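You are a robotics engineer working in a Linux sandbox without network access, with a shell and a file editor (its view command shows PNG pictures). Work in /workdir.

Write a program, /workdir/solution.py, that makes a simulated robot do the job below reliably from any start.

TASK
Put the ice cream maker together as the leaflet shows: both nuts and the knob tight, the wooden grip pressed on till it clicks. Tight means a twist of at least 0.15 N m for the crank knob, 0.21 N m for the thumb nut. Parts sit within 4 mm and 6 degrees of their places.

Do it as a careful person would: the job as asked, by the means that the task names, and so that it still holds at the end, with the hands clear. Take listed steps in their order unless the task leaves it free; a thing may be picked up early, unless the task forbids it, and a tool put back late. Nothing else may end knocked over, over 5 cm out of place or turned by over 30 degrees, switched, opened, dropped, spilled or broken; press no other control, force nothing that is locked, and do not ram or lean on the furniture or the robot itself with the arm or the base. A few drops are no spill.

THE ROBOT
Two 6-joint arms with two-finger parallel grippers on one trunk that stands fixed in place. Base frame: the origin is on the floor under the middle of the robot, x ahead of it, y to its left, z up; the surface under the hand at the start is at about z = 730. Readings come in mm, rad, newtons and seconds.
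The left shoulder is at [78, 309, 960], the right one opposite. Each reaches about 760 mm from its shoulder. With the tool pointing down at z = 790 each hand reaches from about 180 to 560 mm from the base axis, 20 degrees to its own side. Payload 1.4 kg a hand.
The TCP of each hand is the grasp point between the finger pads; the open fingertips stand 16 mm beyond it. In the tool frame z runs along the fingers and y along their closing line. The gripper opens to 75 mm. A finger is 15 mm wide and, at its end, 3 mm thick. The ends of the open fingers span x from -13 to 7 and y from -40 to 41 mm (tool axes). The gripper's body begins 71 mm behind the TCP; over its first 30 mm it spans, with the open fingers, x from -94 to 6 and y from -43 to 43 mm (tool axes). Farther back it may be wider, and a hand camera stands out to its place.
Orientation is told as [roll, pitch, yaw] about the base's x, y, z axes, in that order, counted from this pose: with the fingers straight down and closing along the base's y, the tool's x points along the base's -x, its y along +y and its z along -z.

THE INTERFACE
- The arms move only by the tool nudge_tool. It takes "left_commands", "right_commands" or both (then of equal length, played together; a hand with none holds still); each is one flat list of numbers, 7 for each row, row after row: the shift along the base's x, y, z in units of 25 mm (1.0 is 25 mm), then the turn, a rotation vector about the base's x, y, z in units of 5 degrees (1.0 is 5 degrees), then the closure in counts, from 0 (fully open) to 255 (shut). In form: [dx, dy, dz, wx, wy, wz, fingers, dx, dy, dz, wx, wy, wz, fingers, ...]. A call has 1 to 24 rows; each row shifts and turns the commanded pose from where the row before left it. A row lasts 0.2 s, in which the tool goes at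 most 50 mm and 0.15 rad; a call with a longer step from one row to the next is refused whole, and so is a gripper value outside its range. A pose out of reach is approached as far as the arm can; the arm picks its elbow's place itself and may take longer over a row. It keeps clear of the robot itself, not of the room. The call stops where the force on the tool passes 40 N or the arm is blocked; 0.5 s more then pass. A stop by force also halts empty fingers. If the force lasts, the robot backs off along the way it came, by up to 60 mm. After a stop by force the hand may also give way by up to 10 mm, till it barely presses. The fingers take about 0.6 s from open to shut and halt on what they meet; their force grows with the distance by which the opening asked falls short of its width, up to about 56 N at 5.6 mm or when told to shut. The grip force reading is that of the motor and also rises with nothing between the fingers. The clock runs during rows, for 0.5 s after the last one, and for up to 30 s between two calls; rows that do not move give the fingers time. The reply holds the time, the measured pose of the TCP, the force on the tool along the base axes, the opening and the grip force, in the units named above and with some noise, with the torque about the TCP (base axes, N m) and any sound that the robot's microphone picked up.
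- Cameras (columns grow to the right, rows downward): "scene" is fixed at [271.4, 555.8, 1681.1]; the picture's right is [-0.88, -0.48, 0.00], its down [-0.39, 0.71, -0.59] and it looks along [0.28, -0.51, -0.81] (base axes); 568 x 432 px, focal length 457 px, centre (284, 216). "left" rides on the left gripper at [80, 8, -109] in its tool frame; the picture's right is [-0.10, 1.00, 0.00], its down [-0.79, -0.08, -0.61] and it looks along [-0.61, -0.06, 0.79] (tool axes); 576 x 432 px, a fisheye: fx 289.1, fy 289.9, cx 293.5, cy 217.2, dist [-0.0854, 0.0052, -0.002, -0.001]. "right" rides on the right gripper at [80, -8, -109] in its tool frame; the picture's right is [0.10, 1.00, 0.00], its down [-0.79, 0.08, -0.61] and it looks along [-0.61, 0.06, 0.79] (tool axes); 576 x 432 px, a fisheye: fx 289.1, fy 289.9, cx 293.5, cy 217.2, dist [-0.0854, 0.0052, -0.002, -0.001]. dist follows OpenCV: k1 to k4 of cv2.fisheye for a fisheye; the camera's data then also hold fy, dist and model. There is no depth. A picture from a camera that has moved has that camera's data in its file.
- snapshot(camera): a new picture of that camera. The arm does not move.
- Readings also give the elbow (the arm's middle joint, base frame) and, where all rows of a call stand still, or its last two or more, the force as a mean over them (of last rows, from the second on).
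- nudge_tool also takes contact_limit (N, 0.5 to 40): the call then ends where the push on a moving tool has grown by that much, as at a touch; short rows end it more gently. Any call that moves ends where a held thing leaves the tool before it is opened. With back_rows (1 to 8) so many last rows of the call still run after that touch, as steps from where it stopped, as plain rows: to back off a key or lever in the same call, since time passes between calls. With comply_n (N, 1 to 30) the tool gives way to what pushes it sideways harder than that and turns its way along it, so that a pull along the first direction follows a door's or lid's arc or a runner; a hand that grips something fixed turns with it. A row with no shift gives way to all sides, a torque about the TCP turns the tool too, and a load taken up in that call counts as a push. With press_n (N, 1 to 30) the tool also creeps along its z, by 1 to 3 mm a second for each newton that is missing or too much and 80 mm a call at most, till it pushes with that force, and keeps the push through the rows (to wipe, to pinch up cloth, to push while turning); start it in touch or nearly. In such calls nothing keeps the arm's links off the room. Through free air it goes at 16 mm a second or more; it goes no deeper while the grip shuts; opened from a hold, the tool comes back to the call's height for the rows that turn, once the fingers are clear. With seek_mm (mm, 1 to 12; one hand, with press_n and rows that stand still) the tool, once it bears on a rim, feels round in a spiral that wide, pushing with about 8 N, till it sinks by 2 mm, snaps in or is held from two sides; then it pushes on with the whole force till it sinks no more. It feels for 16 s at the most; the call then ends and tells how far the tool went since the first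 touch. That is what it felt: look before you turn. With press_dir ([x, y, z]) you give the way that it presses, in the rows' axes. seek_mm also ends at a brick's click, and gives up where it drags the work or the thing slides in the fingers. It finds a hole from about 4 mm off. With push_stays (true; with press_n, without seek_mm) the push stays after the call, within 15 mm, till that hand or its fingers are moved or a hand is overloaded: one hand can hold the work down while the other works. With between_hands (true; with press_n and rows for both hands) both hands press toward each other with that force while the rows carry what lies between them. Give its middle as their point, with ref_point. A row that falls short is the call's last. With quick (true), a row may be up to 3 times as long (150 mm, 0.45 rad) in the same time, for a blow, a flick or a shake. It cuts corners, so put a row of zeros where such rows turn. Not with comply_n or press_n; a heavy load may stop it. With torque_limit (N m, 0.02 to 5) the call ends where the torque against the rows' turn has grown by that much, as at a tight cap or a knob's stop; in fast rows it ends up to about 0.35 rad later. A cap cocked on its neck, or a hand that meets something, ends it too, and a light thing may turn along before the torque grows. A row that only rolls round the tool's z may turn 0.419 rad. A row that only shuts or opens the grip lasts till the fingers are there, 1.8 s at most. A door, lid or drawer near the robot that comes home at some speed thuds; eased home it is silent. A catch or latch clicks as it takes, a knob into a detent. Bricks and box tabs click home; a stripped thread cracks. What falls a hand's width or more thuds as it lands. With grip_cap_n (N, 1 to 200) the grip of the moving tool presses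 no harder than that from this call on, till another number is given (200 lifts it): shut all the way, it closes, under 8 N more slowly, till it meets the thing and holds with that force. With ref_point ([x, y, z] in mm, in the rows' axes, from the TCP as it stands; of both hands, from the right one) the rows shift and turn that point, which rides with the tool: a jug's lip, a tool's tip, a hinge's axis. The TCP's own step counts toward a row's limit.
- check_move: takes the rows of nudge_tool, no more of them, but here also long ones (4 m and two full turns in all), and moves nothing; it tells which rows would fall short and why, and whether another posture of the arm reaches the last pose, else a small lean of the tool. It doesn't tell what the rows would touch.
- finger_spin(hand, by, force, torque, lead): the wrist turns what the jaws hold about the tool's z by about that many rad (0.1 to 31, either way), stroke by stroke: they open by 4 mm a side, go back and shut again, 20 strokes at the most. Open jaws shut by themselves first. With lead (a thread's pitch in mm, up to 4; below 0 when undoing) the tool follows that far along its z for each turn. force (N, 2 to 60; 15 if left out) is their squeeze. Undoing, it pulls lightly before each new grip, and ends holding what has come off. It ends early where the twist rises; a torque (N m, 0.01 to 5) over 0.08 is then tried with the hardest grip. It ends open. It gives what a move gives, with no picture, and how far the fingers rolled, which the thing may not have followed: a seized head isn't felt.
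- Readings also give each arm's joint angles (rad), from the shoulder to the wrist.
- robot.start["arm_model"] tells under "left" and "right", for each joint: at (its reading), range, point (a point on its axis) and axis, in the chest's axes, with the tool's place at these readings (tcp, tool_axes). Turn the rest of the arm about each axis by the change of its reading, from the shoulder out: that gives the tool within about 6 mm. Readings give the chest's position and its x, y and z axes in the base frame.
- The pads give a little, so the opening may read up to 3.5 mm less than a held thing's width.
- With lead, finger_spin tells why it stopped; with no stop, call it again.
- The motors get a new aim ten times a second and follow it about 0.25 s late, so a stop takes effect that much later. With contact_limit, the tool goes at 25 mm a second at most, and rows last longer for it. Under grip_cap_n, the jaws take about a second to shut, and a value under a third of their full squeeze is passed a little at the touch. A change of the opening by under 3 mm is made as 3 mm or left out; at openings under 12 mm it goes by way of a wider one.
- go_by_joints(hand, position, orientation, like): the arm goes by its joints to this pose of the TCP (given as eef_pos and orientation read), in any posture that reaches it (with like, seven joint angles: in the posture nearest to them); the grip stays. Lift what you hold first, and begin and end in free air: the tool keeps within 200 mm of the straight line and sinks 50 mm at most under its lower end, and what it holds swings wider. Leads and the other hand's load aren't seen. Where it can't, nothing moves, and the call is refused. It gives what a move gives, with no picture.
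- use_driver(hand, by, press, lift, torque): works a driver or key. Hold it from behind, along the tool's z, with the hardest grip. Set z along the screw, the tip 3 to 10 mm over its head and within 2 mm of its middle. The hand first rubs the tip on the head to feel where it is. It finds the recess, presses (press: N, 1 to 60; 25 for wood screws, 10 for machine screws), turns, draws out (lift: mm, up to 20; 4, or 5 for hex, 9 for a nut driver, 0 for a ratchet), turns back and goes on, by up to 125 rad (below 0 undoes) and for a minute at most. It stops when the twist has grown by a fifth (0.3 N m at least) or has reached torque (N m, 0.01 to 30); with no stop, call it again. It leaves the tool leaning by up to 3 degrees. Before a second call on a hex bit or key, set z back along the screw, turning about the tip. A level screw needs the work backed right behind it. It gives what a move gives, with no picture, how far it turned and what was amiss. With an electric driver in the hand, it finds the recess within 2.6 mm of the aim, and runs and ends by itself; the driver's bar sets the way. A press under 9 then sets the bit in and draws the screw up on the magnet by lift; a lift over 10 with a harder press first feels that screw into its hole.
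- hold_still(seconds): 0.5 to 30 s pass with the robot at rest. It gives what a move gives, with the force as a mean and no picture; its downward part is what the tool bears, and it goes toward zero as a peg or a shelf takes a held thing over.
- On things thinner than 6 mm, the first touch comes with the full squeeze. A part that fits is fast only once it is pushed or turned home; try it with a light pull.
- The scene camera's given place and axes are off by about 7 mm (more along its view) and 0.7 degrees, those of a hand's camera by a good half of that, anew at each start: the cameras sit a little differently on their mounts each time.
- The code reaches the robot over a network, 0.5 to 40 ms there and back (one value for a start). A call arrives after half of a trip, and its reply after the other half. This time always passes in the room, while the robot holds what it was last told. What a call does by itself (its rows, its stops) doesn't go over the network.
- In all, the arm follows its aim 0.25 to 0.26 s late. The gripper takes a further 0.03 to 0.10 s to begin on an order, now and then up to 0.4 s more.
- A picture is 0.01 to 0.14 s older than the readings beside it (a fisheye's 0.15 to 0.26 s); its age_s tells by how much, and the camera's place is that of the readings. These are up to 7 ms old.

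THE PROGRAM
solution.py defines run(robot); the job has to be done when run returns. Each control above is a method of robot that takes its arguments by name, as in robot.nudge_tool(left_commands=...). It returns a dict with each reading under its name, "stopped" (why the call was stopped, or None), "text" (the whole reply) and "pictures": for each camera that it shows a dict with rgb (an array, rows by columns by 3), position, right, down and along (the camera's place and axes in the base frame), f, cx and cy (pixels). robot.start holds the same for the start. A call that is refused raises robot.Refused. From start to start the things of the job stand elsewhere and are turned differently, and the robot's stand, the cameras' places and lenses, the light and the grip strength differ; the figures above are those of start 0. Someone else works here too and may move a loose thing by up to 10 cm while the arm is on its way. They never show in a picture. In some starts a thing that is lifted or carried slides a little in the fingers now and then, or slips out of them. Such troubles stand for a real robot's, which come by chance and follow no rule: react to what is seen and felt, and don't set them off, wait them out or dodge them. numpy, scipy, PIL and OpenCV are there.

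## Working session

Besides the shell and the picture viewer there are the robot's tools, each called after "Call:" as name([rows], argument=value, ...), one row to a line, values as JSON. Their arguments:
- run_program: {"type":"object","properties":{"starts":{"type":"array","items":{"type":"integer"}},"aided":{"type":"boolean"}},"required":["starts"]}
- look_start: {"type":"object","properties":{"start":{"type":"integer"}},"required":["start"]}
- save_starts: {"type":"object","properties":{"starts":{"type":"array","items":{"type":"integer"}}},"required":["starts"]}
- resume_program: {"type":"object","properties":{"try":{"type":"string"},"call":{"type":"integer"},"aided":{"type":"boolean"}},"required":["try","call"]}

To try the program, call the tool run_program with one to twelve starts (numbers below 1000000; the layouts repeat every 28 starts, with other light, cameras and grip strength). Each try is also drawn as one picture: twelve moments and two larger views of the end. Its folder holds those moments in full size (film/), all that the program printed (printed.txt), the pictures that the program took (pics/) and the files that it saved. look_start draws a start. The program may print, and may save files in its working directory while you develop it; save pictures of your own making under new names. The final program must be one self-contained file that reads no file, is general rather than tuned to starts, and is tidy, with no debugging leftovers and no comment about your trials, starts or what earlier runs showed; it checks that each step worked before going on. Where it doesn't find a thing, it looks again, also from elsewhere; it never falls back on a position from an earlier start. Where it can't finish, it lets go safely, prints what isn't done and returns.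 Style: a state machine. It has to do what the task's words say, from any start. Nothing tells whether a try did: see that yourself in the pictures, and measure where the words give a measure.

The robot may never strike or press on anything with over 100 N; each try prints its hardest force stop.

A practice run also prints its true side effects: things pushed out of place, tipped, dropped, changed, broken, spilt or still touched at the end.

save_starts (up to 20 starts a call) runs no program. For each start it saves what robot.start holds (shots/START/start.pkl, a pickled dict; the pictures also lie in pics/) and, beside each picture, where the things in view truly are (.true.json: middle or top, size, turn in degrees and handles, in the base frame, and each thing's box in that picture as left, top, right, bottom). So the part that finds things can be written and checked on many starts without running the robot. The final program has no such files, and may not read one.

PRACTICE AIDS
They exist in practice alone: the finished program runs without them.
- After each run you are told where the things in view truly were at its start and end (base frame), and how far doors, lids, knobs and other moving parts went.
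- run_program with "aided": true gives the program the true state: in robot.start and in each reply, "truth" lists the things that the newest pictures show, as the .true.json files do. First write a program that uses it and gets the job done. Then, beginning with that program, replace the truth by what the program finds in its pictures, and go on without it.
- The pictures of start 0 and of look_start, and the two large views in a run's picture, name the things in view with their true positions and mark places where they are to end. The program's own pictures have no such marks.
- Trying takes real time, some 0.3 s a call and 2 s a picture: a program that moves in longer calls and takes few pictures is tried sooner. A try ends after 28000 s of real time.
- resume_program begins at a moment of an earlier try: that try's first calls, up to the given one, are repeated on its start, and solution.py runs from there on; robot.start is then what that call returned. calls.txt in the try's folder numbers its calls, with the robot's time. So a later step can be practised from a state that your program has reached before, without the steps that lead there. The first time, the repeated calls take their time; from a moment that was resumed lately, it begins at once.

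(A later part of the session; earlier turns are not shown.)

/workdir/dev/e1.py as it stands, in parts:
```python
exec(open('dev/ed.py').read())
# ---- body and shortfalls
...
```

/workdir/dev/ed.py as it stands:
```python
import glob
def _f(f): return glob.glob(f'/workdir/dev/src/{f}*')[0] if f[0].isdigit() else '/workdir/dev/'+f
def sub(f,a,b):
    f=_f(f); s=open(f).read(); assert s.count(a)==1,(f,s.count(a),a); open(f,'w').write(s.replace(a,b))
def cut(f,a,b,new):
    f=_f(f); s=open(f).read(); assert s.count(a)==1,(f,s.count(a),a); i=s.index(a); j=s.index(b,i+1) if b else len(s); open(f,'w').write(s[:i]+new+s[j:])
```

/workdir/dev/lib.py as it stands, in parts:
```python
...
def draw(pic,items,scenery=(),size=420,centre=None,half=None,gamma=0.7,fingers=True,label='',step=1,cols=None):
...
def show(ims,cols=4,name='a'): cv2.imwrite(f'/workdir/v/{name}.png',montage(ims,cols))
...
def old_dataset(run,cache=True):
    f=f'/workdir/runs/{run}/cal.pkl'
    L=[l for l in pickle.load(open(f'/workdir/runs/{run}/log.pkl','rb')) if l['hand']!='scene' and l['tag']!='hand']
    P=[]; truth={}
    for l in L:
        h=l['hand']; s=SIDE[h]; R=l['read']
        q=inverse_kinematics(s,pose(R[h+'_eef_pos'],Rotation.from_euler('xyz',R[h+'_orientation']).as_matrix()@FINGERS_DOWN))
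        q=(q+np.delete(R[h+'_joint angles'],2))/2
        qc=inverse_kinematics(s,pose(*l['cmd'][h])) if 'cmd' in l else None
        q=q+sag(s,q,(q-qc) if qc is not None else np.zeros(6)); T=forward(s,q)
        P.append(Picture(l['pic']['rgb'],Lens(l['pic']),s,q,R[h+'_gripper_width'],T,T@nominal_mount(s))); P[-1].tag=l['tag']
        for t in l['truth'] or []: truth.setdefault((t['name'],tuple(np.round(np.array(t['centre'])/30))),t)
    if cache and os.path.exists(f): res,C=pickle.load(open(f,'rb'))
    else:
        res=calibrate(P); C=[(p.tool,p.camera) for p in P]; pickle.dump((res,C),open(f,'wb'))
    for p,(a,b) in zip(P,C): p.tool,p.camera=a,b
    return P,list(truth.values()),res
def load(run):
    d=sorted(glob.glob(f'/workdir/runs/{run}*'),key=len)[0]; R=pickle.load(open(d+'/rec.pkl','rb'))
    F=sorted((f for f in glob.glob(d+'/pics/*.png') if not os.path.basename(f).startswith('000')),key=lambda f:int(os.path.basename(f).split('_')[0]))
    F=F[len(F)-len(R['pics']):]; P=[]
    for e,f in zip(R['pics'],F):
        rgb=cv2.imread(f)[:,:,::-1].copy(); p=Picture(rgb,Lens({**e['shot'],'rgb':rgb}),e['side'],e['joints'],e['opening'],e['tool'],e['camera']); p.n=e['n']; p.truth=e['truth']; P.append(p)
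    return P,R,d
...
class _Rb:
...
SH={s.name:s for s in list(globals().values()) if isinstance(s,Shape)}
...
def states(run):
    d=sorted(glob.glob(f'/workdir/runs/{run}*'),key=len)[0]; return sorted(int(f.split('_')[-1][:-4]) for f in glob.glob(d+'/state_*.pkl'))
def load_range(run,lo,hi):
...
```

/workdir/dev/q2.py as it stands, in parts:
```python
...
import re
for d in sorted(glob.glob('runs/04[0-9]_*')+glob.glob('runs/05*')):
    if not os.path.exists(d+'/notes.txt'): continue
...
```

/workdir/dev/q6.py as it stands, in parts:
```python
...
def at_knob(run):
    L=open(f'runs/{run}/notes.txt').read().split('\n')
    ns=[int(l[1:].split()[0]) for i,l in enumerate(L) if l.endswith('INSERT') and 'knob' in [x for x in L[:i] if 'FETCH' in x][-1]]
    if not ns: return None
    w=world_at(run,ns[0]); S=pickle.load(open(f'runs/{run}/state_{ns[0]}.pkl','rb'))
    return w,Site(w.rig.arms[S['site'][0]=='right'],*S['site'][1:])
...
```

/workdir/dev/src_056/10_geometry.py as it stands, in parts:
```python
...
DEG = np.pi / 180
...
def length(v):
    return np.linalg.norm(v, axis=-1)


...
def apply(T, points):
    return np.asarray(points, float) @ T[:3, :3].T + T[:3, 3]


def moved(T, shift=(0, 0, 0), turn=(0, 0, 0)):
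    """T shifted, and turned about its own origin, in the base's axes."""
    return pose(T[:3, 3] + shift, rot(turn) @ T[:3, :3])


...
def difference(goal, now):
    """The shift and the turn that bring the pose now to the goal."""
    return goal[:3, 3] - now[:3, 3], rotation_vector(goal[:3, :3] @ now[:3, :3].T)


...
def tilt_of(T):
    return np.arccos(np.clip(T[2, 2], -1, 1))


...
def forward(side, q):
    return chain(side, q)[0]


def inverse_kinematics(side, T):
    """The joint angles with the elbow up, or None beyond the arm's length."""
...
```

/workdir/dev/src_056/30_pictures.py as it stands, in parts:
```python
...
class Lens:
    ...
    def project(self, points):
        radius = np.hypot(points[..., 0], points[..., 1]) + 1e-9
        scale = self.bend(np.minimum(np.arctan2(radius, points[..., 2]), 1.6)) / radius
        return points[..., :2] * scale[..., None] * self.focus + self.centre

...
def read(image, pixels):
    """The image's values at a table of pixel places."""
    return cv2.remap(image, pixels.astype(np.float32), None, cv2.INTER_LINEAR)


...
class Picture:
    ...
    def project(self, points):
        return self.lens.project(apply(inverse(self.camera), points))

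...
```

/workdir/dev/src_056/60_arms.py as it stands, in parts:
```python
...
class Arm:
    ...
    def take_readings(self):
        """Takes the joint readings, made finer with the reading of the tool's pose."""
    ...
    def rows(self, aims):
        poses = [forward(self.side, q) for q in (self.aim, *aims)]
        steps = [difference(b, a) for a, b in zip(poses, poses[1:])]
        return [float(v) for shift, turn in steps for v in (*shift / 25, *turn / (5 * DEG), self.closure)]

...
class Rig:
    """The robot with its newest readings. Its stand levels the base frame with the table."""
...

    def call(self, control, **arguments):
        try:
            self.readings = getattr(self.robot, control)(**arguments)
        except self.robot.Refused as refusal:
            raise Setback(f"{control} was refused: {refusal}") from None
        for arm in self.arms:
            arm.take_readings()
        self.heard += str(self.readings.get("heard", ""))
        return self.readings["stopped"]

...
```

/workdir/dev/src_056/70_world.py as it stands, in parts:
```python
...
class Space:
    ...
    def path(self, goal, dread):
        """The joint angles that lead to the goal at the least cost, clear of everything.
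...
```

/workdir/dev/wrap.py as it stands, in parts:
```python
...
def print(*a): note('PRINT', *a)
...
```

```bash
cd /workdir; python3 dev/m.py 057_start60 1020 1070 -t | cut -c1-150; python3 - <<'EOF'
exec(open('dev/lib.py').read())
P=load_range('057_start60',1030,1490)
ims=[]
for p in P:
    if p.n in (1037,1038,1039,1040,1041,1042,1043,1044,1045) or len(ims)<2 or p is P[10] or p is P[34] or p is P[-1] or p is P[-2]:
        F={f[0]:f[2] for f in p.e['fits']}
        print(p.n,(p.joints/DEG).round(),p.tool[:3,3].round(),round(tilt_of(p.tool)/DEG),[(t['name'],t['centre'],t.get('tilt')) for t in p.truth if t['name'] in('wooden grip','crank')])
        it=[(SH[a].mesh,T) for a,T in F.items() if a in('wooden grip','crank')]
        if 'wooden grip' in F: ims.append(draw(p,it,label=str(p.n),centre=p.project(apply(F['wooden grip'],(0,0,0))),half=70,step=2))
show(ims,4)
EOF
```

```text
1020 FETCH wooden grip right lean 25 [402. -522.] -> [259. 141.]
1024 see wooden grip 0.75/122 [-1. -0.2 1.3] [0 0 0.5]
1032 see wooden grip 0.65/132 [-0.5 0.1 0.5] [-0.1 0 -0.5]
1033 INSERT
1037 see wooden grip 0.83/133 [0 0 0.3] [0.1 -0.1 0]
1037 see tub 0.61/68 [-2.5 -0.7 -0.8] [-0.6 -0.2 -0.1]
1037 see crank 0.55/92 0.60/89 [-0.3 0.1 0.1] [-0.8 -0.9 -0.3]
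1043 see wooden grip 0.82/132 [0.1 -0.1 0.1] [0 0 0]
1043 see tub 0.59/60 [2.7 -3.5 -0.7] [-0.6 -0.2 -0.2]
1043 see crank 0.56/75 [0.3 0.2 0] [-0.4 0.2 0.2]
1049 lower from 27.1 to 25.1 (2.0) in 2 [-2. 2.3] [4.3 1.2 0.7]
1052 see wooden grip 0.82/133 [0 0 0] [-0.1 0 0]
1052 see tub 0.56/50 [2. -3.5 -0.9] [-0.8 -0.2 0]
1052 see crank 0.66/79 [0.2 0.1 -0.1] [0 -0.1 0]
1058 lower from 28.4 to 26.4 (2.0) in 2 [-1.8 1.8] [4.4 1.8 0.6]
1061 see wooden grip 0.82/133 [-0.1 0.1 0.2] [0.1 0.3 0]
1061 see tub 0.62/56 [1.7 -2. -0.6] [-0.1 -0.3 0.6]
1061 see crank 0.65/78 [0.3 0.4 0.1] [-0.4 0 0.6]
1067 lower from 28.5 to 26.7 (2.0) in 2 [-1.6 1.1] [3.9 2.5 0.1]
1070 see wooden grip 0.83/131 [-0.4 0.3 0.3] [0.7 0.9 0]
1070 see tub 0.62/55 [0.6 -0.9 0] [-0.4 -0.2 0]
1070 see crank 0.64/76 [-0.1 0.2 0.1] [0 0.1 0.1]
1032 [-33.  32. 113.  13.  89.  -3.] [ 398. -521.  790.] 156 [('crank', [299.0, 154.0, 966.0], 0), ('wooden grip', [410.0, -522.0, 784.0], 87)]
1037 [46. 37. 73. 61. 28. 98.] [ 248.  143. 1039.] 118 [('crank', [299.0, 154.0, 966.0], 0), ('wooden grip', [258.0, 144.0, 1037.0], 3)]
1043 [46. 41. 73. 60. 26. 95.] [ 251.  147. 1012.] 117 [('crank', [299.0, 154.0, 966.0], 0), ('wooden grip', [259.0, 149.0, 1011.0], 3)]
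1115 [45. 42. 72. 62. 26. 92.] [ 256.  139. 1010.] 116 [('crank', [301.0, 151.0, 966.0], 0), ('wooden grip', [266.0, 141.0, 1011.0], 4)]
1337 [ 48.  22.  98.   7.  21. -34.] [ 255.  145. 1014.] 103 [('crank', [301.0, 155.0, 966.0], 0), ('wooden grip', [266.0, 149.0, 1013.0], 3)]
1468 [ 50.  23.  98.   3.  22. -31.] [ 249.  156. 1013.] 103 [('crank', [300.0, 158.0, 966.0], 0), ('wooden grip', [258.0, 160.0, 1011.0], 2)]
1477 [ 49.  23.  98.   3.  21. -32.] [ 253.  151. 1014.] 102 [('crank', [300.0, 158.0, 966.0], 0), ('wooden grip', [261.0, 156.0, 1012.0], 2)]
```

View /workdir/v/a.png

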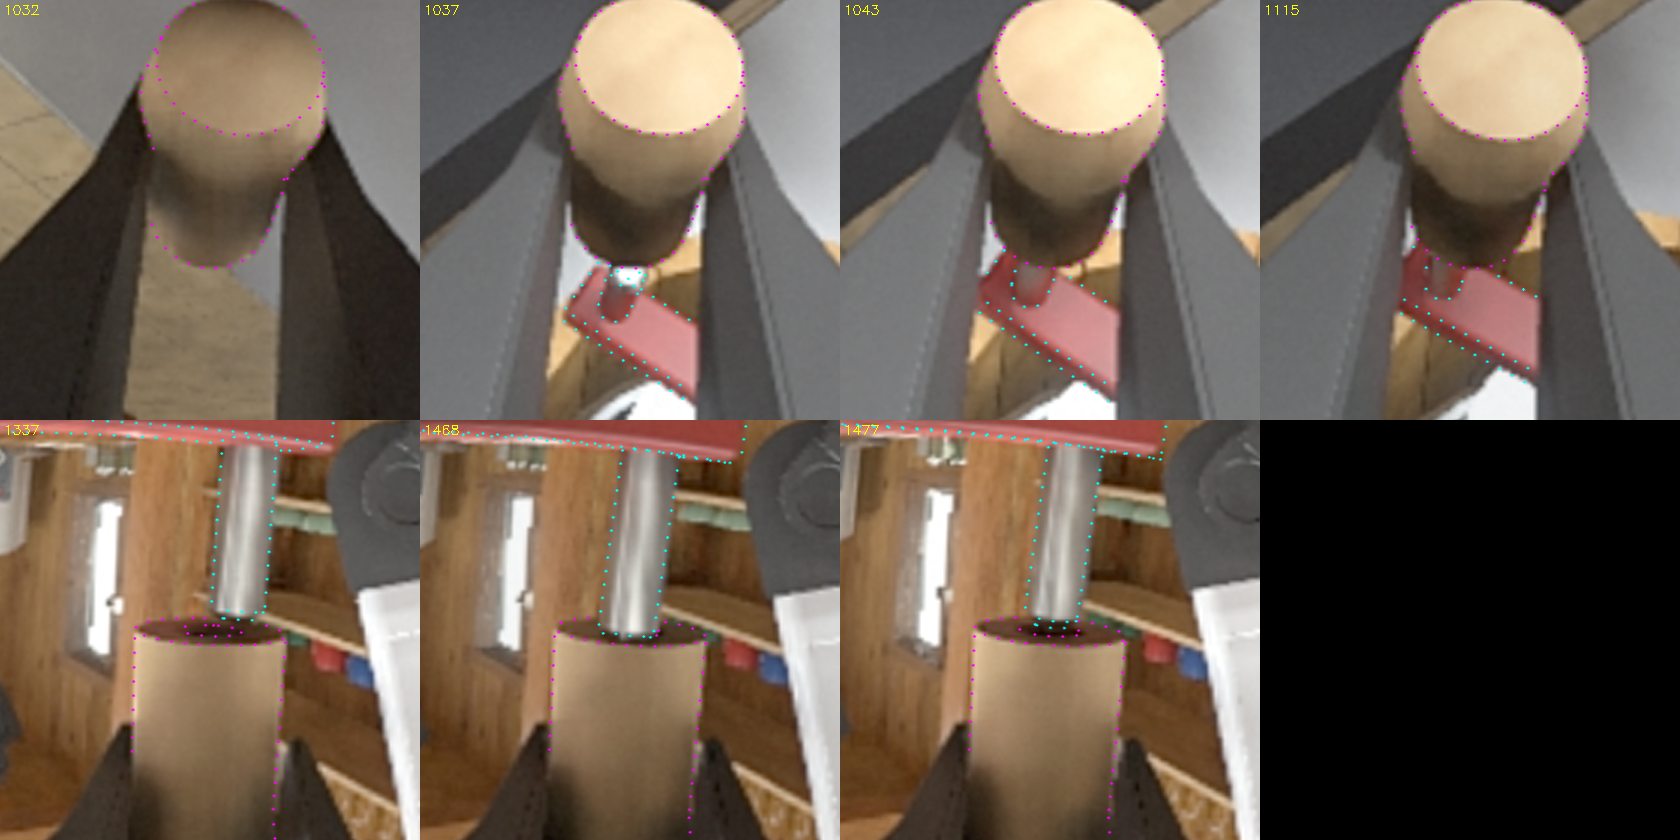

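```bash
cd /workdir; python3 - <<'EOF'
exec(open('dev/lib.py').read())
S=pickle.load(open('runs/057_start60/state_1033.pkl','rb')); a=S['arms'][1]
print('offsets',(a['offsets']/DEG).round(1),'trim',(a['trim']/DEG).round(1), 'aim',(a['aim']/DEG).round(1))
R=pickle.load(open('runs/057_start60/rec.pkl','rb')); C=forward(-1,a['aim'])
for n,name,kw,e in R['log']:
    if n<=1033 or 'left_eef_pos' not in e: continue
    if name=='nudge_tool' and 'right_commands' in kw:
        for r in np.reshape(kw['right_commands'],(-1,7)): C=moved(C,r[:3]*25,r[3:6]*5*DEG)
    if n>1062: break
    arm=Rig(_Rb(e)).arms[1]; q=inverse_kinematics(-1,C)
    print(n,name[:5],(arm.motors/DEG).round(1),((q-arm.motors)/DEG).round(1),arm.force.round(0),arm.torque.round(1),[l[:80] for l in e['text'].split('\n') if 'allow' in l])
EOF
grep -n "def sag" -A22 dev/src/10_geometry.py; grep -n "def body_gaps" -B6 -A12 dev/src/*.py
```

```text
offsets [0.2 0.4 0.4 1.  0.1 0.2] trim [ 0.4 -2.2 -0.2  0.5  1.4  2.9] aim [-32.7  27.9 111.2  12.3  90.4   0.2]
1034 nudge [14.6 52.  77.9 29.9 54.7 56.2] [ 0.3 -0.4 -3.   4.2  1.3  2.6] [ 0.  0. -1.] [ 0. -0.  0.] ["right joints allow a turn about the tool's z of: [1.047, -3.142]"]
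1035 nudge [45.7 35.9 72.3 59.9 27.5 97.6] [-0.3  3.4 -9.  10.8  0.6 -1.9] [3. 1. 1.] [-0.  0.  0.] ["right joints allow a turn about the tool's z of: [0.349, -3.84]"]
1036 hold_ [45.7 36.  72.3 59.9 27.5 97.6] [-0.3  3.3 -9.  10.8  0.6 -1.9] [0. 1. 0.] [-0.1 -0.  -0. ] []
1038 nudge [46.1 37.4 76.2 55.  26.9 98.8] [-0.4  2.6 -8.3 10.4  0.7 -2.1] [-3. -1. -0.] [-0. -0.  0.] ["right joints allow a turn about the tool's z of: [0.175, -3.84]"]
1039 nudge [45.9 39.  73.1 58.  26.9 96.7] [-0.6  3.  -9.1 10.9  0.7 -2.4] [-4. -2.  0.] [-0. -0. -0.] ["right joints allow a turn about the tool's z of: [0.349, -3.84]"]
1040 nudge [45.8 39.8 72.4 58.4 26.4 95.4] [-0.7  3.3 -8.4 10.5  1.2 -2.4] [1. 1. 1.] [-0.1  0.  -0. ] ["right joints allow a turn about the tool's z of: [0.349, -3.84]"]
1041 nudge [45.7 40.1 72.4 58.4 26.  94.6] [-0.8  3.8 -8.3 10.5  2.6 -2.3] [-2. -2.  2.] [-0.1  0.  -0. ] ["right joints allow a turn about the tool's z of: [0.349, -3.84]"]
1042 hold_ [45.7 40.1 72.4 58.3 26.  94.7] [-0.8  3.8 -8.3 10.6  2.6 -2.4] [-2. -1.  3.] [-0. -0. -0.] []
1044 nudge [45.5 41.  71.7 59.2 24.7 93. ] [-1.   4.  -7.9 10.1  4.3 -1.7] [-4. -1.  4.] [-0. -0. -0.] ["right joints allow a turn about the tool's z of: [0.349, -3.84]"]
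1045 nudge [45.4 41.4 71.6 59.5 24.2 93.5] [-1.1  4.  -7.8  9.8  5.8 -1.5] [-1. -1.  4.] [-0.  0.  0.] ["right joints allow a turn about the tool's z of: [0.349, -3.84]"]
1046 nudge [45.3 41.5 71.6 59.7 24.1 92.9] [-1.1  4.2 -7.8  9.7  7.1 -1.5] [-3. -1.  5.] [-0.  0. -0.] ["right joints allow a turn about the tool's z of: [0.349, -3.84]"]
1047 nudge [45.3 41.7 71.6 59.4 23.5 93.3] [-1.2  4.1 -7.8  9.9  7.7 -1.1] [-5. -0.  4.] [ 0.   0.1 -0. ] ["right joints allow a turn about the tool's z of: [0.349, -3.84]"]
1048 nudge [45.2 42.  71.9 58.9 22.7 93. ] [-1.1  4.3 -6.1  8.   8.5 -0.8] [-3. -1.  8.] [-0.  0.  0.] ["right joints allow a turn about the tool's z of: [0.349, -3.84]"]
1049 nudge [45.2 42.1 71.8 59.1 22.8 92.9] [-1.1  5.4 -5.3  8.1 12.3 -0.8] [-3. -1. 12.] [-0.1  0.   0. ] ["right joints allow a turn about the tool's z of: [0.349, -3.84]"]
1050 nudge [45.2 41.8 71.4 59.7 23.2 93. ] [-1.1  2.5 -7.5  9.5  8.  -0.8] [-0.  2.  4.] [ 0.1  0.1 -0. ] ["right joints allow a turn about the tool's z of: [0.349, -3.84]"]
1051 hold_ [45.2 41.8 71.4 59.7 23.2 93. ] [-1.1  2.5 -7.5  9.5  8.  -0.8] [-2.  1.  4.] [0.  0.1 0. ] []
1053 nudge [45.  42.2 70.8 60.8 23.4 91.9] [-1.5  4.1 -7.2  9.3  7.7 -1.3] [-6. -0.  3.] [0.1 0.  0. ] ["right joints allow a turn about the tool's z of: [0.349, -3.84]"]
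1054 nudge [44.9 42.  71.  60.7 23.4 92.4] [-1.5  3.7 -7.4  9.4  7.7 -1. ] [-1.  1.  4.] [0. 0. 0.] ["right joints allow a turn about the tool's z of: [0.349, -3.84]"]
1055 nudge [44.9 42.2 70.8 61.2 23.5 92. ] [-1.6  4.2 -7.2  8.8  7.6 -1.1] [-5. -0.  4.] [0.  0.1 0. ] ["right joints allow a turn about the tool's z of: [0.349, -3.84]"]
1056 nudge [44.8 42.1 70.9 61.1 23.3 92.6] [-1.6  3.8 -7.3  9.   7.8 -1.1] [-2. -1.  7.] [0.  0.1 0. ] ["right joints allow a turn about the tool's z of: [0.349, -3.84]"]
1057 nudge [44.7 42.4 71.4 60.4 22.4 91.9] [-1.6  4.4 -6.1  7.7  8.7 -1. ] [-5. -1.  7.] [-0.1  0.1  0. ] ["right joints allow a turn about the tool's z of: [0.349, -3.84]"]
1058 nudge [44.7 42.7 71.2 60.7 22.1 91.6] [-1.5  5.4 -5.3  7.5 12.8 -0.8] [-1.  1. 12.] [-0.1  0.1 -0. ] ["right joints allow a turn about the tool's z of: [0.349, -3.84]"]
1059 nudge [44.6 41.9 71.7 60.4 22.7 92.4] [-1.3  3.  -8.2  9.8  8.3 -1. ] [-2.  1.  4.] [0.1 0.1 0. ] ["right joints allow a turn about the tool's z of: [0.349, -3.84]"]
1060 hold_ [44.6 41.9 71.7 60.4 22.8 92.4] [-1.3  3.  -8.2  9.8  8.3 -1. ] [-2.  1.  5.] [0.  0.1 0. ] []
1062 nudge [44.6 42.4 70.7 61.6 23.  91.9] [-1.2  4.3 -7.8  8.8  8.4 -1.1] [-3. -1.  6.] [-0.  0.  0.] ["right joints allow a turn about the tool's z of: [0.349, -3.84]"]
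225:def sag(side, q, lag=np.zeros(6)):
226-    """How far the links stand from the motors by flex and by the gears' play."""
227-    T, points, axes = chain(side, q)
228-    centres = np.array([points[1], *(points[1:4] + points[2:5]) / 2, points[4],
229-                        apply(T, (-44, 0, -100))])
230-    weights = 9.81e-3 * vec(0, 1.2, 1.0, 0.4, 0.35, 0.7)
231-    carried = np.cumsum(weights[::-1])[::-1]
232-    lever = np.cumsum((weights[:, None] * centres)[::-1], 0)[::-1] - carried[:, None] * points
233-    torque = lever[:, 0] * axes[:, 1] - lever[:, 1] * axes[:, 0]
234-    loaded = np.tanh(torque / 0.05)
235-    return DEG * (vec(0, 0.04, 0, 0.37, 0.7, 0) * torque + vec(0, 0, 0, 0.15, 0.11, 0) * loaded
236-                  + vec(0.16, 0, 0, 0.14, 0.08, 0.07) * np.tanh(lag / 0.003) * (1 - loaded ** 2))
237-
238-
239-def nominal_mount(side):
240-    """The hand camera's pose in the tool frame: x right, y down, z along."""
241-    along = unit(vec(-0.6082, -0.0597 * side, 0.7914))
242-    down = unit(np.cross(along, vec(-0.0976 * side, 0.9952, 0)))
243-    return pose((80.1, 7.85 * side, -109.3), np.column_stack([np.cross(down, along), down, along]))
dev/src/10_geometry.py-166-
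dev/src/10_geometry.py-167-
dev/src/10_geometry.py-168-def arm_base(side):
dev/src/10_geometry.py-169-    return vec(60, 300 * side, 960)
dev/src/10_geometry.py-170-
dev/src/10_geometry.py-171-
dev/src/10_geometry.py:172:def body_gaps(points):
dev/src/10_geometry.py-173-    """How far these points are from the robot's plate, its post and the feet of its arms."""
dev/src/10_geometry.py-174-    x, y, z = points[:, 0], abs(points[:, 1]), points[:, 2]
dev/src/10_geometry.py-175-    plate = length(np.maximum(np.column_stack([x - 160, y - 433, abs(z - 826) - 32]), 0))
dev/src/10_geometry.py-176-    feet = np.hypot(np.maximum(np.hypot(x - 60, y - 300) - 64, 0), np.maximum(z - 1012, 0))
dev/src/10_geometry.py-177-    return np.min([plate, feet, np.hypot(x + 63, y) - 50], 0)
dev/src/10_geometry.py-178-
dev/src/10_geometry.py-179-
dev/src/10_geometry.py-180-def chain(side, q):
dev/src/10_geometry.py-181-    """The tool's pose, a point on each joint's axis, and these axes."""
dev/src/10_geometry.py-182-    base, turret = arm_base(side), rot_z(-side * q[0])
dev/src/10_geometry.py-183-    shoulder = base + 20 * turret[:, 0]
dev/src/10_geometry.py-184-    elbow = shoulder + UPPER_ARM * (turret @ rot_y(q[1]))[:, 2]
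```

```bash
cd /workdir; cat > dev/q8.py <<'EOF'
exec(open('dev/lib.py').read())
import re
for d in sorted(glob.glob('runs/05[4-7]_*')):
    if not os.path.exists(d+'/rec.pkl'): continue
    R=pickle.load(open(d+'/rec.pkl','rb')); L={l[0]:l for l in R['log']}; st=None; rows=[]
    for l in list(open(d+'/notes.txt'))+['[0 0s] PLAN']:
        m=re.match(r'\[(\d+) \d+s\] (.*)',l)
        if not m: continue
        n,t=int(m[1]),m[2]
        if t.startswith('FETCH'): what=t.split(' lean')[0][6:]
        if t.split()[0].isupper() and not t.startswith(' '):
            if st=='INSERT' and rows:
                side=what.split()[-1]; q=np.delete(L[rows[0][0]][3][side+'_joint angles'],2)/DEG; e=np.mean([r[1] for r in rows],0)
                if sys.argv[1] in what or length(e[2:])>2: print(d[5:].replace('_start','/'),what[-12:],len(rows),q.round().astype(int),e.round(1))
            st=t.split()[0]; rows=[]
        if t.startswith(' lower'): rows.append((n,[float(x) for x in re.findall(r'-?\d+\.?\d*',t[t.index('['):])]))
EOF
python3 dev/q8.py grip
```

```text
054/28 n grip right 2 [ 75  45  72 -15 164  17] [-1.2 -0.7  2.8  0.8 -1.2]
054/30 n grip right 1 [ 66  24 115 -42 115   2] [ 0.7  0.  -1.3  0.4 -0.1]
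054/32 n grip right 1 [ 87  44  78  50 164 -98] [-1.1  3.4 -0.6  1.4  0.5]
054/33 n grip right 1 [ 41  27 115 -45  52  -3] [ 0.   1.2  0.1 -0.1  0.2]
054/36 n grip right 1 [ 30  36  99  23  12 110] [-0.2 -0.4  1.1  0.  -0.2]
054/38 n grip right 1 [ 66  18 126 -54 103  -2] [ 1.3  0.3  0.2  0.5 -0.2]
055/29 n grip right 1 [ 76  30 108 -47 132   7] [-0.9  1.1  0.   0.   0.2]
055/31 n grip right 1 [ 80  38  93 -39 143   4] [-2.2  0.8  0.2  0.2  0.2]
055/35 n grip right 1 [ 72  14 129 -46 128   3] [-1.3 -1.5 -2.7  0.9  0.2]
055/37 n grip right 1 [ 57  16 118 -30  66  -5] [-0.6 -0.2  0.   0.1  0. ]
055/39 n grip right 1 [ 51  22 133 -72  63   1] [-1.2 -0.5 -1.9  1.9  0.1]
055/42 n grip right 1 [ 68  35  98  73 165 -56] [ 0.1  0.6  0.7 -0.1  0.1]
055/49 n grip right 3 [  76   32   75   64  136 -101] [-0.5 -0.1  0.  -0.8 -0.1]
056/41 n grip right 2 [ 31  19 119 -43  20  -8] [ 0.1  1.   0.3 -0.5  0.2]
056/43 n grip right 1 [  79   65   43   48  167 -115] [0.4 0.7 0.  0.6 0.1]
056/44 n grip right 3 [ 41  14 127 -51  25  -8] [ 0.8  1.3  0.4 -1.2  0.1]
056/45 n grip right 4 [ 77  36 107 -65 152 -11] [-0.6  1.6  1.9  0.3  0.1]
056/46 n grip right 1 [ 40  14 134 -55  36  -5] [0.3 0.8 0.1 0.2 0.2]
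056/47 n grip right 1 [ 74  25 112 -41 133   5] [-0.9 -0.7 -2.1  1.1  0.1]
056/48 n grip right 1 [ 44  12 132 -45  44  -5] [ 0.4 -1.4 -2.   2.1 -0.6]
057/56 n grip right 1 [ 50  33 100 -41  53  -6] [ 0.   0.7 -1.5  1.9  0.2]
057/58 n grip right 1 [ 66  25 114 -40 116   2] [-0.5 -0.7 -2.3  0.9  0. ]
057/60 n grip right 24 [45 42 72 59 23 93] [-0.2  2.9  4.4  1.5  0.3]
057/60 n grip right 19 [ 47  22  97   6  19 -36] [ 1.6  2.6  2.2 -2.3  0.9]
057/62 n grip right 1 [ 35  32  89  49  32 101] [ 3.3 -2.6 -2.2 -0.5 -0.8]
057/64 n grip right 2 [ 30  29  93  40  25 107] [ 2.9  0.7  2.7 -0.2 -0.5]
057/66 en grip left 3 [ 65  15 126  71 166 -59] [-0.1  0.1  0.6  0.1 -0.2]
057/68 n grip right 1 [ 47  15 128 -50  59   0] [-1.4  0.6 -2.   2.   0.3]
```

```bash
cd /workdir; python3 - <<'EOF'
exec(open('dev/lib.py').read())
for run in ('057_start60','057_start68'):
  R=pickle.load(open(f'runs/{run}/rec.pkl','rb'))
  stops=[l for l in R['log'] if l[3].get('stopped')]
  print([(l[0],l[3]['stopped']) for l in stops][-1])
  last=None
  for n in states(run):
    S=pickle.load(open(f'runs/{run}/state_{n}.pkl','rb')); out=[]
    for a in S['arms']:
        s,t=difference(forward(a['side'],a['aim']),forward(a['side'],a['motors'])); out+=[s.round(0),(t/DEG).round(1)]
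    if S['state'] in('PLAN',): print(n,S['state'],*out)
EOF
```

```text
(993, 'stopped in row 22 (left hand): the torque grew by the amount asked; the commanded pose is now the measured one')
63 PLAN [2. 1. 1.] [ 0.1 -1.   0.1] [ 1. -2. -3.] [0.7 0.6 0.6]
302 PLAN [1. 2. 2.] [-0.1 -0.4  0.1] [ 1. -1.  1.] [-0.1 -0.1  0. ]
367 PLAN [ 0. -0. -0.] [-0.2  0.2 -0.5] [3. 2. 9.] [ 0.8 -0.9 -0. ]
528 PLAN [1. 1. 0.] [ 0.1  0.4 -0.5] [ 1. -1.  0.] [0.1 0.2 0.3]
554 PLAN [2. 2. 2.] [ 0.8 -0.8 -0.8] [4. 3. 7.] [ 0.9 -0.7  0. ]
714 PLAN [-0.  0.  0.] [ 0.2  0.2 -0.4] [-0. -0.  0.] [-0.1  0.3  0.4]
748 PLAN [1. 1. 1.] [ 0.5 -0.6 -0.9] [ 0.  0. -3.] [-0.9  0.4  0.2]
811 PLAN [ 0.  1. -1.] [ 0.2  0.6 -0.2] [-1.  1.  1.] [-0.   0.2  0.7]
837 PLAN [2. 1. 1.] [ 0.7 -0.7 -1.2] [ 5. -1.  7.] [ 0.4 -0.7  0.8]
1019 PLAN [-2.  1.  1.] [ 0.4  0.4 -0.4] [ 4. -5. 16.] [ 2.6 -0.6 -2.1]
(976, 'stopped in row 6 (left hand): the torque grew by the amount asked; the commanded pose is now the measured one')
63 PLAN [ 2. -1.  0.] [ 0.2 -0.9  0.1] [ 0. -2. -3.] [0.9 0.6 0.2]
329 PLAN [-0.  0.  4.] [ 0.  -0.4 -0. ] [ 1. -1.  0.] [ 0.  -0.2  0. ]
370 PLAN [-3. -1. -2.] [-0.2  0.4  0.4] [ 1. -1. -6.] [-0.6  0.4 -0.1]
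530 PLAN [1. 1. 0.] [ 0.4  0.5 -0.3] [-0.  1. -1.] [ 0.  -0.2  0.3]
556 PLAN [ 1. -0.  2.] [ 0.7 -0.5 -0.9] [3. 2. 8.] [ 0.6 -1.1  0.3]
720 PLAN [ 3.  1. -2.] [-0.   0.4 -0.5] [ 1.  0. -1.] [ 0.2 -0.3  0.2]
756 PLAN [1. 3. 3.] [ 0.5 -0.7 -1. ] [ 0. -0. -6.] [-0.6  0.4  0.1]
794 PLAN [ 1. -0.  1.] [ 0.3  0.6 -0.6] [-0.  3.  1.] [ 0.7 -0.2  0.2]
824 PLAN [-0.  3.  0.] [ 1.  -0.4 -0. ] [ 4.  2. 10.] [ 0.9 -1.1 -0. ]
1006 PLAN [ 0. -0.  8.] [-0.5 -0.9 -0.5] [ 2.  1. 19.] [ 2.4 -2.8  0.3]
```

```bash
cd /workdir; grep -n "TEXT" runs/057_start64/notes.txt | tail -4 | cut -c1-600; python3 - <<'EOF'
exec(open('dev/lib.py').read())
for run,lo in (('057_start60',990),('057_start68',973),('057_start68',504)):
  R=pickle.load(open(f'runs/{run}/rec.pkl','rb'))
  for n,name,kw,e in R['log']:
    if lo<=n<=lo+6 and 'right_eef_pos' in e: print(n,name[:5],e['right_eef_pos'],(np.array(e['right_joint angles'])/DEG).round(1),e['right_ft_force'],bool(e['stopped']))
EOF
python3 dev/m.py 057_start64 1030 1080 | cut -c1-200;python3 dev/m.py 057_start60 860 890 | cut -c1-200
```

```text
352:[1048 1738s]   TEXT right hand out of reach, approached as far as the arm can: row 1 (row 1: the arm can't take that pose from this posture; short by 0.0 mm and 0.07 rad)
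353:[1049 1740s]   TEXT right hand out of reach, approached as far as the arm can: row 3 (row 3: joint 6 at its end (1 is at the shoulder); short by 8.0 mm and 0.035 rad)
368:[1070 1771s]   TEXT heard: snap
991 nudge [259.5, 143.3, 986.8] [ 82.8  19.9   0.  115.6 -27.4 153.6  19.4] [-0.5, 0.4, -1.8] False
992 nudge [259.5, 143.2, 986.7] [ 82.8  19.9   0.  115.6 -27.4 153.6  19.4] [-0.8, 0.3, -0.8] False
993 nudge [257.9, 143.7, 983.8] [ 82.9  19.9   0.  115.6 -26.8 153.1  19.4] [-0.5, -0.3, 0.4] True
994 nudge [258.0, 143.7, 984.0] [ 82.9  19.9   0.  115.6 -26.8 153.2  19.4] [0.2, 0.0, -0.3] False
995 nudge [258.0, 143.7, 983.9] [ 82.9  19.9   0.  115.6 -26.8 153.2  19.4] [-0.7, 0.7, -0.2] False
996 nudge [258.0, 143.7, 983.9] [ 82.9  19.9   0.  115.6 -26.8 153.2  19.4] [-0.1, -0.8, -1.0] False
974 nudge [347.0, 120.1, 988.2] [ 44.2  21.9   0.  129.  -64.2  53.4   2.2] [-0.4, -1.5, -1.5] False
975 nudge [347.0, 120.1, 988.2] [ 44.2  21.9   0.  129.  -64.2  53.4   2.2] [-0.5, -2.0, -0.7] False
976 nudge [346.9, 119.8, 987.8] [ 44.2  21.9   0.  129.  -64.2  53.2   2.4] [0.0, -0.9, -0.3] True
977 nudge [347.0, 119.8, 988.0] [ 44.2  21.9   0.  129.  -64.3  53.3   2.3] [-0.6, -1.9, 1.9] False
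978 nudge [346.9, 119.8, 988.0] [ 44.2  21.9   0.  129.  -64.3  53.2   2.3] [-0.1, -1.2, 0.8] False
979 nudge [346.9, 119.9, 988.0] [ 44.2  21.9   0.  129.  -64.3  53.2   2.3] [-0.8, -0.8, -0.5] False
505 nudge [251.0, -451.2, 1056.4] [-40.  -20.    0.  105.1  66.7  88.    1.3] [-1.0, 0.2, -0.5] False
506 nudge [251.0, -451.1, 1056.4] [-40.  -20.    0.  105.1  66.7  88.    1.3] [-1.6, 0.2, -0.6] False
507 nudge [251.0, -451.2, 1056.4] [-40.  -20.    0.  105.1  66.7  88.1   1.3] [-0.1, 0.2, -1.6] True
508 nudge [251.0, -451.2, 1056.4] [-40.  -20.    0.  105.1  66.7  88.    1.3] [0.4, -0.4, 0.0] False
509 nudge [251.0, -451.2, 1056.4] [-40.  -20.    0.  105.1  66.7  88.    1.3] [0.4, 0.2, 0.0] False
510 nudge [251.0, -451.2, 1056.4] [-40.  -20.    0.  105.1  66.7  88.    1.3] [0.0, -0.2, -0.2] False
1031 see wooden grip 0.73/127 [0 -0.1 0.3] [0 0.1 0]
1031 see crank 0.43/88 0.47/92 [0.3 -0.2 0.2] [0.2 -0.3 0.2]
1037 lower from 25.3 to 23.1 (2.0) in 2 [1.3 0.5] [3.3 0.1 -0.1]
1040 see wooden grip 0.74/126 [0 -0.3 0.2] [-0.5 0 0]
1040 see crank 0.48/92 0.47/99 [0.4 -0.1 0.1] [0.1 0.1 2.3]
1046 lower from 5.2 to 0.5 (2.0) in 2 [4.5 0.9] [2.1 -0.6 -0.9]
1048 TEXT right hand out of reach, approached as far as the arm can: row 1 (row 1: the arm can't take that pose from this posture; short by 0.0 mm and 0.07 rad)
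1049 TEXT right hand out of reach, approached as far as the arm can: row 3 (row 3: joint 6 at its end (1 is at the shoulder); short by 8.0 mm and 0.035 rad)
1049 at insert:2580 let_go:2012 rise:1989 settle:1041 glide:1027 send:994
1049 PRINT Setback: the right arm did not get through (out of reach).
1049 RECOVER
1055 PLAN
1055 LOCATE
1057 see crank 0.28/80 0.33/76 [-0.4 0.9 -1.5] [-0.1 -0.4 4.1] NONE
1057 see crank 0.28/80 0.33/76 [-0.4 0.9 -1.5] [-0.1 -0.4 4.1] NONE
1057 see wooden grip 0.71/110 [4.3 0.4 -0.2] [0.3 0.6 0.4]
1058 PRESS
1062 see crank 0.74/138 [-0.1 0.6 -0.6] [0.4 -0.2 4.]
1062 see wooden grip 0.69/103 [0 0.9 0] [0.2 -0.1 -0.2]
1067 lower from 3.3 to 1.5 (-1.0) in 2 [-0.4 -1.1] [-0.3 -0.7 -0.2]
1070 TEXT heard: snap
1073 CHECK
1075 see crank 0.73/131 [-0.1 0.3 -0.2] [0.3 -0.1 0.5]
1075 see wooden grip 0.65/106 [-0.1 0.5 1.5] [0 -0.1 0.5]
1076 PLAN
1076 truth wooden grip [-64.6 -29.6 229.] yaw -145.00 tilt 0
1076 FINISH
865 lower from 14.9 to 9.9 (8.6) in 3 [-0.6 0.5] [0.1 0.1 -0.1]
868 see knob 0.61/72 [0 0 0] [-0.1 0 0]
874 lower from 14.1 to 7.0 (8.2) in 3 [-1.3 -1.] [0.1 0.2 -0.3]
877 see crank 0.59/89 [-0.5 0.9 -0.4] [0.4 -0.8 0.9]
883 roll -61 at -60 h 8.2 Tz 0.02 [0.3 0.5 0] w 22.90
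888 SCREW
```

```bash
cd /workdir; grep -l "out of reach, appr" runs/0[45]*/notes.txt | tr '\n' ' '; python3 - <<'EOF'
exec(open('dev/lib.py').read())
import re
for d in sorted(glob.glob('runs/05*')):
  if not os.path.exists(d+'/notes.txt'): continue
  L=[(int(l[1:].split()[0]),l) for l in open(d+'/notes.txt') if 'out of reach, appr' in l]
  if not L: continue
  run=d[5:]; print(run); 
  for n,l in L[:4]: print('   ',n,l[l.index('TEXT')+5:][:12],l[l.index('can:'):].strip()[:150])
  side='right' in L[0][1]
  ss=states(run)
  for n in [s for s in ss if s<L[0][0]][-2:]+[s for s in ss if s>L[0][0]][:7]:
    S=pickle.load(open(f'runs/{run}/state_{n}.pkl','rb')); a=S['arms'][side]
    s,t=difference(forward(a['side'],a['aim']),forward(a['side'],a['motors'])); print('  ',n,S['state'],s.round(0),(t/DEG).round(1))
EOF
```

```text
runs/042_start1/notes.txt runs/044_start4/notes.txt runs/050_start15/notes.txt runs/054_start36/notes.txt runs/056_start43/notes.txt runs/057_start64/notes.txt 050_start15
    1594 right hand o can: row 1 (row 1: the arm can't take that pose from this posture; short by 0.0 mm and 0.052 rad)
   1570 FETCH [ 5. -0. 29.] [ 3.7 -2.6 -0.3]
   1584 PUT_DOWN [ 9.  3. 36.] [-0.5 -4.6  0.2]
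   1600 FETCH [ 7.  2. 27.] [ 0.3 -0.7 -0.1]
   1612 INSERT [11. -1. 29.] [ 0.4 -1.6 -0. ]
   1634 PRESS [ 3. -1. 16.] [-0.6  0.2  0.7]
   1653 CHECK [ 4.  1. 20.] [-0.  -0.1 -0.3]
   1656 FINISH [ 4.  1. 20.] [-0.  -0.1 -0.3]
054_start36
    1107 right hand o can: row 1 (row 1: joint 6 at its end (1 is at the shoulder); short by 0.0 mm and 0.07 rad)
    1108 right hand o can: row 2 (row 2: joint 6 at its end (1 is at the shoulder); short by 6.0 mm and 0.035 rad)
   1075 FETCH [ 3.  3. 21.] [ 2.2 -3.3 -0.4]
   1089 INSERT [10.  7. 26.] [-1.2 -2.8  3.3]
   1108 RECOVER [0. 0. 0.] [0. 0. 0.]
   1114 LOCATE [3. 1. 5.] [-0.1 -1.1 -0.5]
   1117 PRESS [2. 1. 5.] [-0.  -1.1 -0.4]
   1133 CHECK [-3.  3.  5.] [-0.1  0.4  1. ]
   1136 FINISH [-3.  3.  5.] [-0.1  0.4  1. ]
056_start43
    1051 right hand o can: row 3 (row 3: the arm can't take that pose from this posture; short by 6.0 mm and 0.017 rad)
   1019 FETCH [14. -1. 25.] [-1.4 -2.9 -2.2]
   1031 INSERT [13. -1. 26.] [ 1.8 -3.1 -1.7]
   1055 RECOVER [ 0.  0. -1.] [-0.6  0.1  0.1]
   1059 RECOVER [ 1.  1. -5.] [-0.5  0.1 -0.1]
   1061 LOCATE [ 0.  0. -5.] [-0.8  0.1  0. ]
   1064 PRESS [ 0.  0. -4.] [-0.8  0.2  0. ]
   1078 CHECK [0. 1. 2.] [ 0.5  0.  -0.2]
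   1081 FINISH [0. 1. 2.] [ 0.5  0.  -0.2]
057_start64
    1048 right hand o can: row 1 (row 1: the arm can't take that pose from this posture; short by 0.0 mm and 0.07 rad)
    1049 right hand o can: row 3 (row 3: joint 6 at its end (1 is at the shoulder); short by 8.0 mm and 0.035 rad)
   1007 FETCH [ 4.  1. 15.] [ 2.1 -3.5 -1.5]
   1021 INSERT [ 9.  4. 18.] [-2.8 -2.3  2.5]
   1049 RECOVER [0. 0. 0.] [0. 0. 0.]
   1055 LOCATE [1. 1. 4.] [ 0.1 -0.2  0.1]
   1058 PRESS [1. 1. 4.] [ 0.  -0.1  0.1]
   1073 CHECK [-5.  3. -4.] [-0.7 -0.  -0.4]
   1076 FINISH [-5.  3. -3.] [-0.8 -0.1 -0.4]
```

```bash
cd /workdir; python3 - <<'EOF'
exec(open('dev/ed.py').read())
sub('60','''    def call(self, control, **arguments):
        try:''','''    def call(self, control, **arguments):
        """Returns why the call was stopped, if it was. A stop sets the aim of a resting arm to its motors, too."""
        try:''')
sub('60','''        for arm in self.arms:
            arm.take_readings()
''','''        for arm in self.arms:
            arm.aim = arm.motors if self.readings["stopped"] else arm.aim
            arm.take_readings()
''')
EOF
bash dev/b.sh; sed -n '733,738p' runs/057_start61/calls.txt | cut -c1-100; sed -n '835,839p' runs/057_start60/calls.txt | cut -c1-100; cat dev/b.sh
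```

```text
2787 solution.py
733 1124.9 s hold_still
734 1124.9 s snapshot
735 1126.0 s hold_still
736 1128.9 s nudge_tool
737 1130.0 s nudge_tool
738 1132.9 s nudge_tool
835 1377.6 s hold_still
836 1377.6 s snapshot
837 1378.7 s hold_still
838 1383.5 s nudge_tool
839 1389.7 s nudge_tool
#!/bin/bash
cd /workdir; cat dev/src/*.py dev/wrap.py "$@" > solution.py; python3 -m py_compile solution.py && wc -l solution.py
```

Call:
resume_program(try="057_start61", call=735, aided=true)

```text
start 61: the program ran to its end; ended at 2111 s after 558 calls; force stops 0; side effects: none; picture: runs/058_start61/film.png
truly, at the start (base frame, mm): wooden tub middle [529.0, 177.0, 830.0], turned 107.0 degrees; cream can middle [310.0, 203.0, 802.0], turned 17.0 degrees; dasher middle [428.0, 406.0, 842.0], turned -169.0 degrees; can lid middle [283.0, 436.0, 744.0], turned -74.0 degrees; top frame middle [434.0, -390.0, 744.0], turned 171.0 degrees; white bushing middle [259.0, 84.0, 734.0], turned 89.0 degrees; crank middle [325.0, -195.0, 748.0], turned -119.0 degrees; thumb nut middle [518.0, -72.0, 737.0], turned 43.0 degrees; thumb nut middle [465.0, -319.0, 737.0], turned -6.0 degrees; crank knob middle [367.0, -14.0, 739.0], turned -49.0 degrees; wooden grip middle [304.0, -290.0, 742.0], turned -30.0 degrees
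truly, at the end (base frame, mm): wooden tub middle [426.0, 207.0, 830.0], turned 73.0 degrees; cream can middle [426.0, 206.0, 814.0], turned -2.0 degrees; can lid middle [426.0, 206.0, 893.0], turned -42.0 degrees; top frame middle [426.0, 206.0, 925.0], turned 73.0 degrees; white bushing middle [426.0, 206.0, 943.0], turned 149.0 degrees; crank middle [407.0, 177.0, 966.0], turned -122.0 degrees; thumb nut middle [458.0, 310.0, 928.0], turned -167.0 degrees; thumb nut middle [394.0, 104.0, 928.0], turned 169.0 degrees; crank knob middle [426.0, 206.0, 970.0], turned 81.0 degrees; wooden grip middle [388.0, 145.0, 985.0], turned 160.0 degrees
truly, parts that move: radio volume knob turns from 0 (shut) to 270 (open) degrees: 0 at the start, 0 to 0 on the way, 0 at the end; radio tuning knob turns from 0 (shut) to 270 (open) degrees: 0 at the start, 0 to 0 on the way, 0 at the end
calls 1293 wall 2152 cpu 62 fitted 10 lost thumb nut (array([261.,  25., 741.]), 0) true ([270.0, 8.0, 737.0], 0) ([460.0, 107.0, 928.0], 0) Setback: a pose is out of the right arm's reach. Setback: a pose is out of the right arm's reach. Setback: a pose is out of the right arm's reach.
```

```bash
cd /workdir; python3 dev/m.py 058_start61 -s | cut -c1-200; python3 dev/m.py 058_start61 735 800 -t | cut -c1-150 | head -50
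```

```text
0 RESUME 0.00 /workdir/runs/057_start61/state_735.pkl
737 DRAG tub left lean 15 [455. 157.] -> [540 180]
763 FETCH nut left lean 35 [292. 189.] -> [262. 9.]
788 INSPECT
801 PRINT lost nut (array([261., 25., 741.]), 0) true ([270.0, 8.0, 737.0], 0) ([460.0, 107.0, 928.0], 0)
802 DRAG tub left lean 4 [389. 258.] -> [307. 247.]
822 FETCH nut left lean 0 [261. 25.] -> [428. 336.]
981 truth nut [107.9 -0.5 191.] yaw -241.00 tilt 0
981 truth nut [-107.9 0.5 191.] yaw 95.00 tilt 0
981 FETCH bushing left lean 10 [247. 102.] -> [406. 233.]
1017 truth white bushing [-0.7 -1.2 208.5] yaw 76.00 tilt 0
1017 FETCH crank left lean 20 [348. -141.] -> [409. 236.]
1034 see dasher 0.32/57 0.35/60 [0.1 0.2 -0.2] [-0.2 0.1 -1.3] NONE
1054 truth crank [-38.3 -1.3 214.] yaw -180.00 tilt 11
1054 FETCH knob left lean 0 [362. 7.] -> [408. 232.]
1227 truth crank knob [-1. -0.3 230.5] yaw 7.00 tilt 0
1228 FETCH wooden grip right lean 0 [316. -273.] -> [366. 172.]
1259 at insert:2597 let_go:2030 rise:2007 settle:1041 glide:1027 aims_along:1020 motors_for:969
1259 PRINT Setback: a pose is out of the right arm's reach.
1263 at recover:2633 withdraw:2077 back_off:2038 glide:1027 aims_along:1020 motors_for:969
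1263 PRINT Setback: a pose is out of the right arm's reach.
1267 at recover:2633 withdraw:2077 back_off:2038 glide:1027 aims_along:1020 motors_for:969
1267 PRINT Setback: a pose is out of the right arm's reach.
1269 LOCATE
1272 PRESS
1284 TEXT heard: snap
1290 truth wooden grip [-70.4 18.2 229.] yaw 87.00 tilt 0
1290 FINISH
735 RECOVER
737 PLAN
737 DRAG tub left lean 15 [455. 157.] -> [540 180]
740 see tub 0.58/200 [-0.4 2.8 -0.5] [0.1 0 -0.2]
750 see tub 0.44/132 0.40/132 [2.4 0.8 2.1] [-0.2 0.1 -3.2]
753 see tub 0.44/134 0.46/130 [0.2 -0.3 0.4] [-0.2 0 0.2]
756 see tub 0.42/136 0.42/136 [-4.6 1.3 1.2] [-0.2 0 -0.3]
762 see tub 0.58/171 [-1.1 -1.9 0.4] [-0.1 0 0.3]
763 PLAN
763 FETCH nut left lean 35 [292. 189.] -> [262. 9.]
766 see nut 0.52/123 0.53/126 [-0.2 -2.8 2.1] [-0.1 0 0]
773 see nut 0.62/130 [0.2 0 0.9] [0.4 1.6 0.1]
774 PUT_DOWN
777 see nut 0.59/127 [-0.1 0.3 0] [-0.7 -0.1 0.2]
784 lower from 7.6 to 1.4 (-2.0) in 3 [-0.3 -1.8] [-0.6 0.3 -0.1]
788 PLAN
788 INSPECT
```

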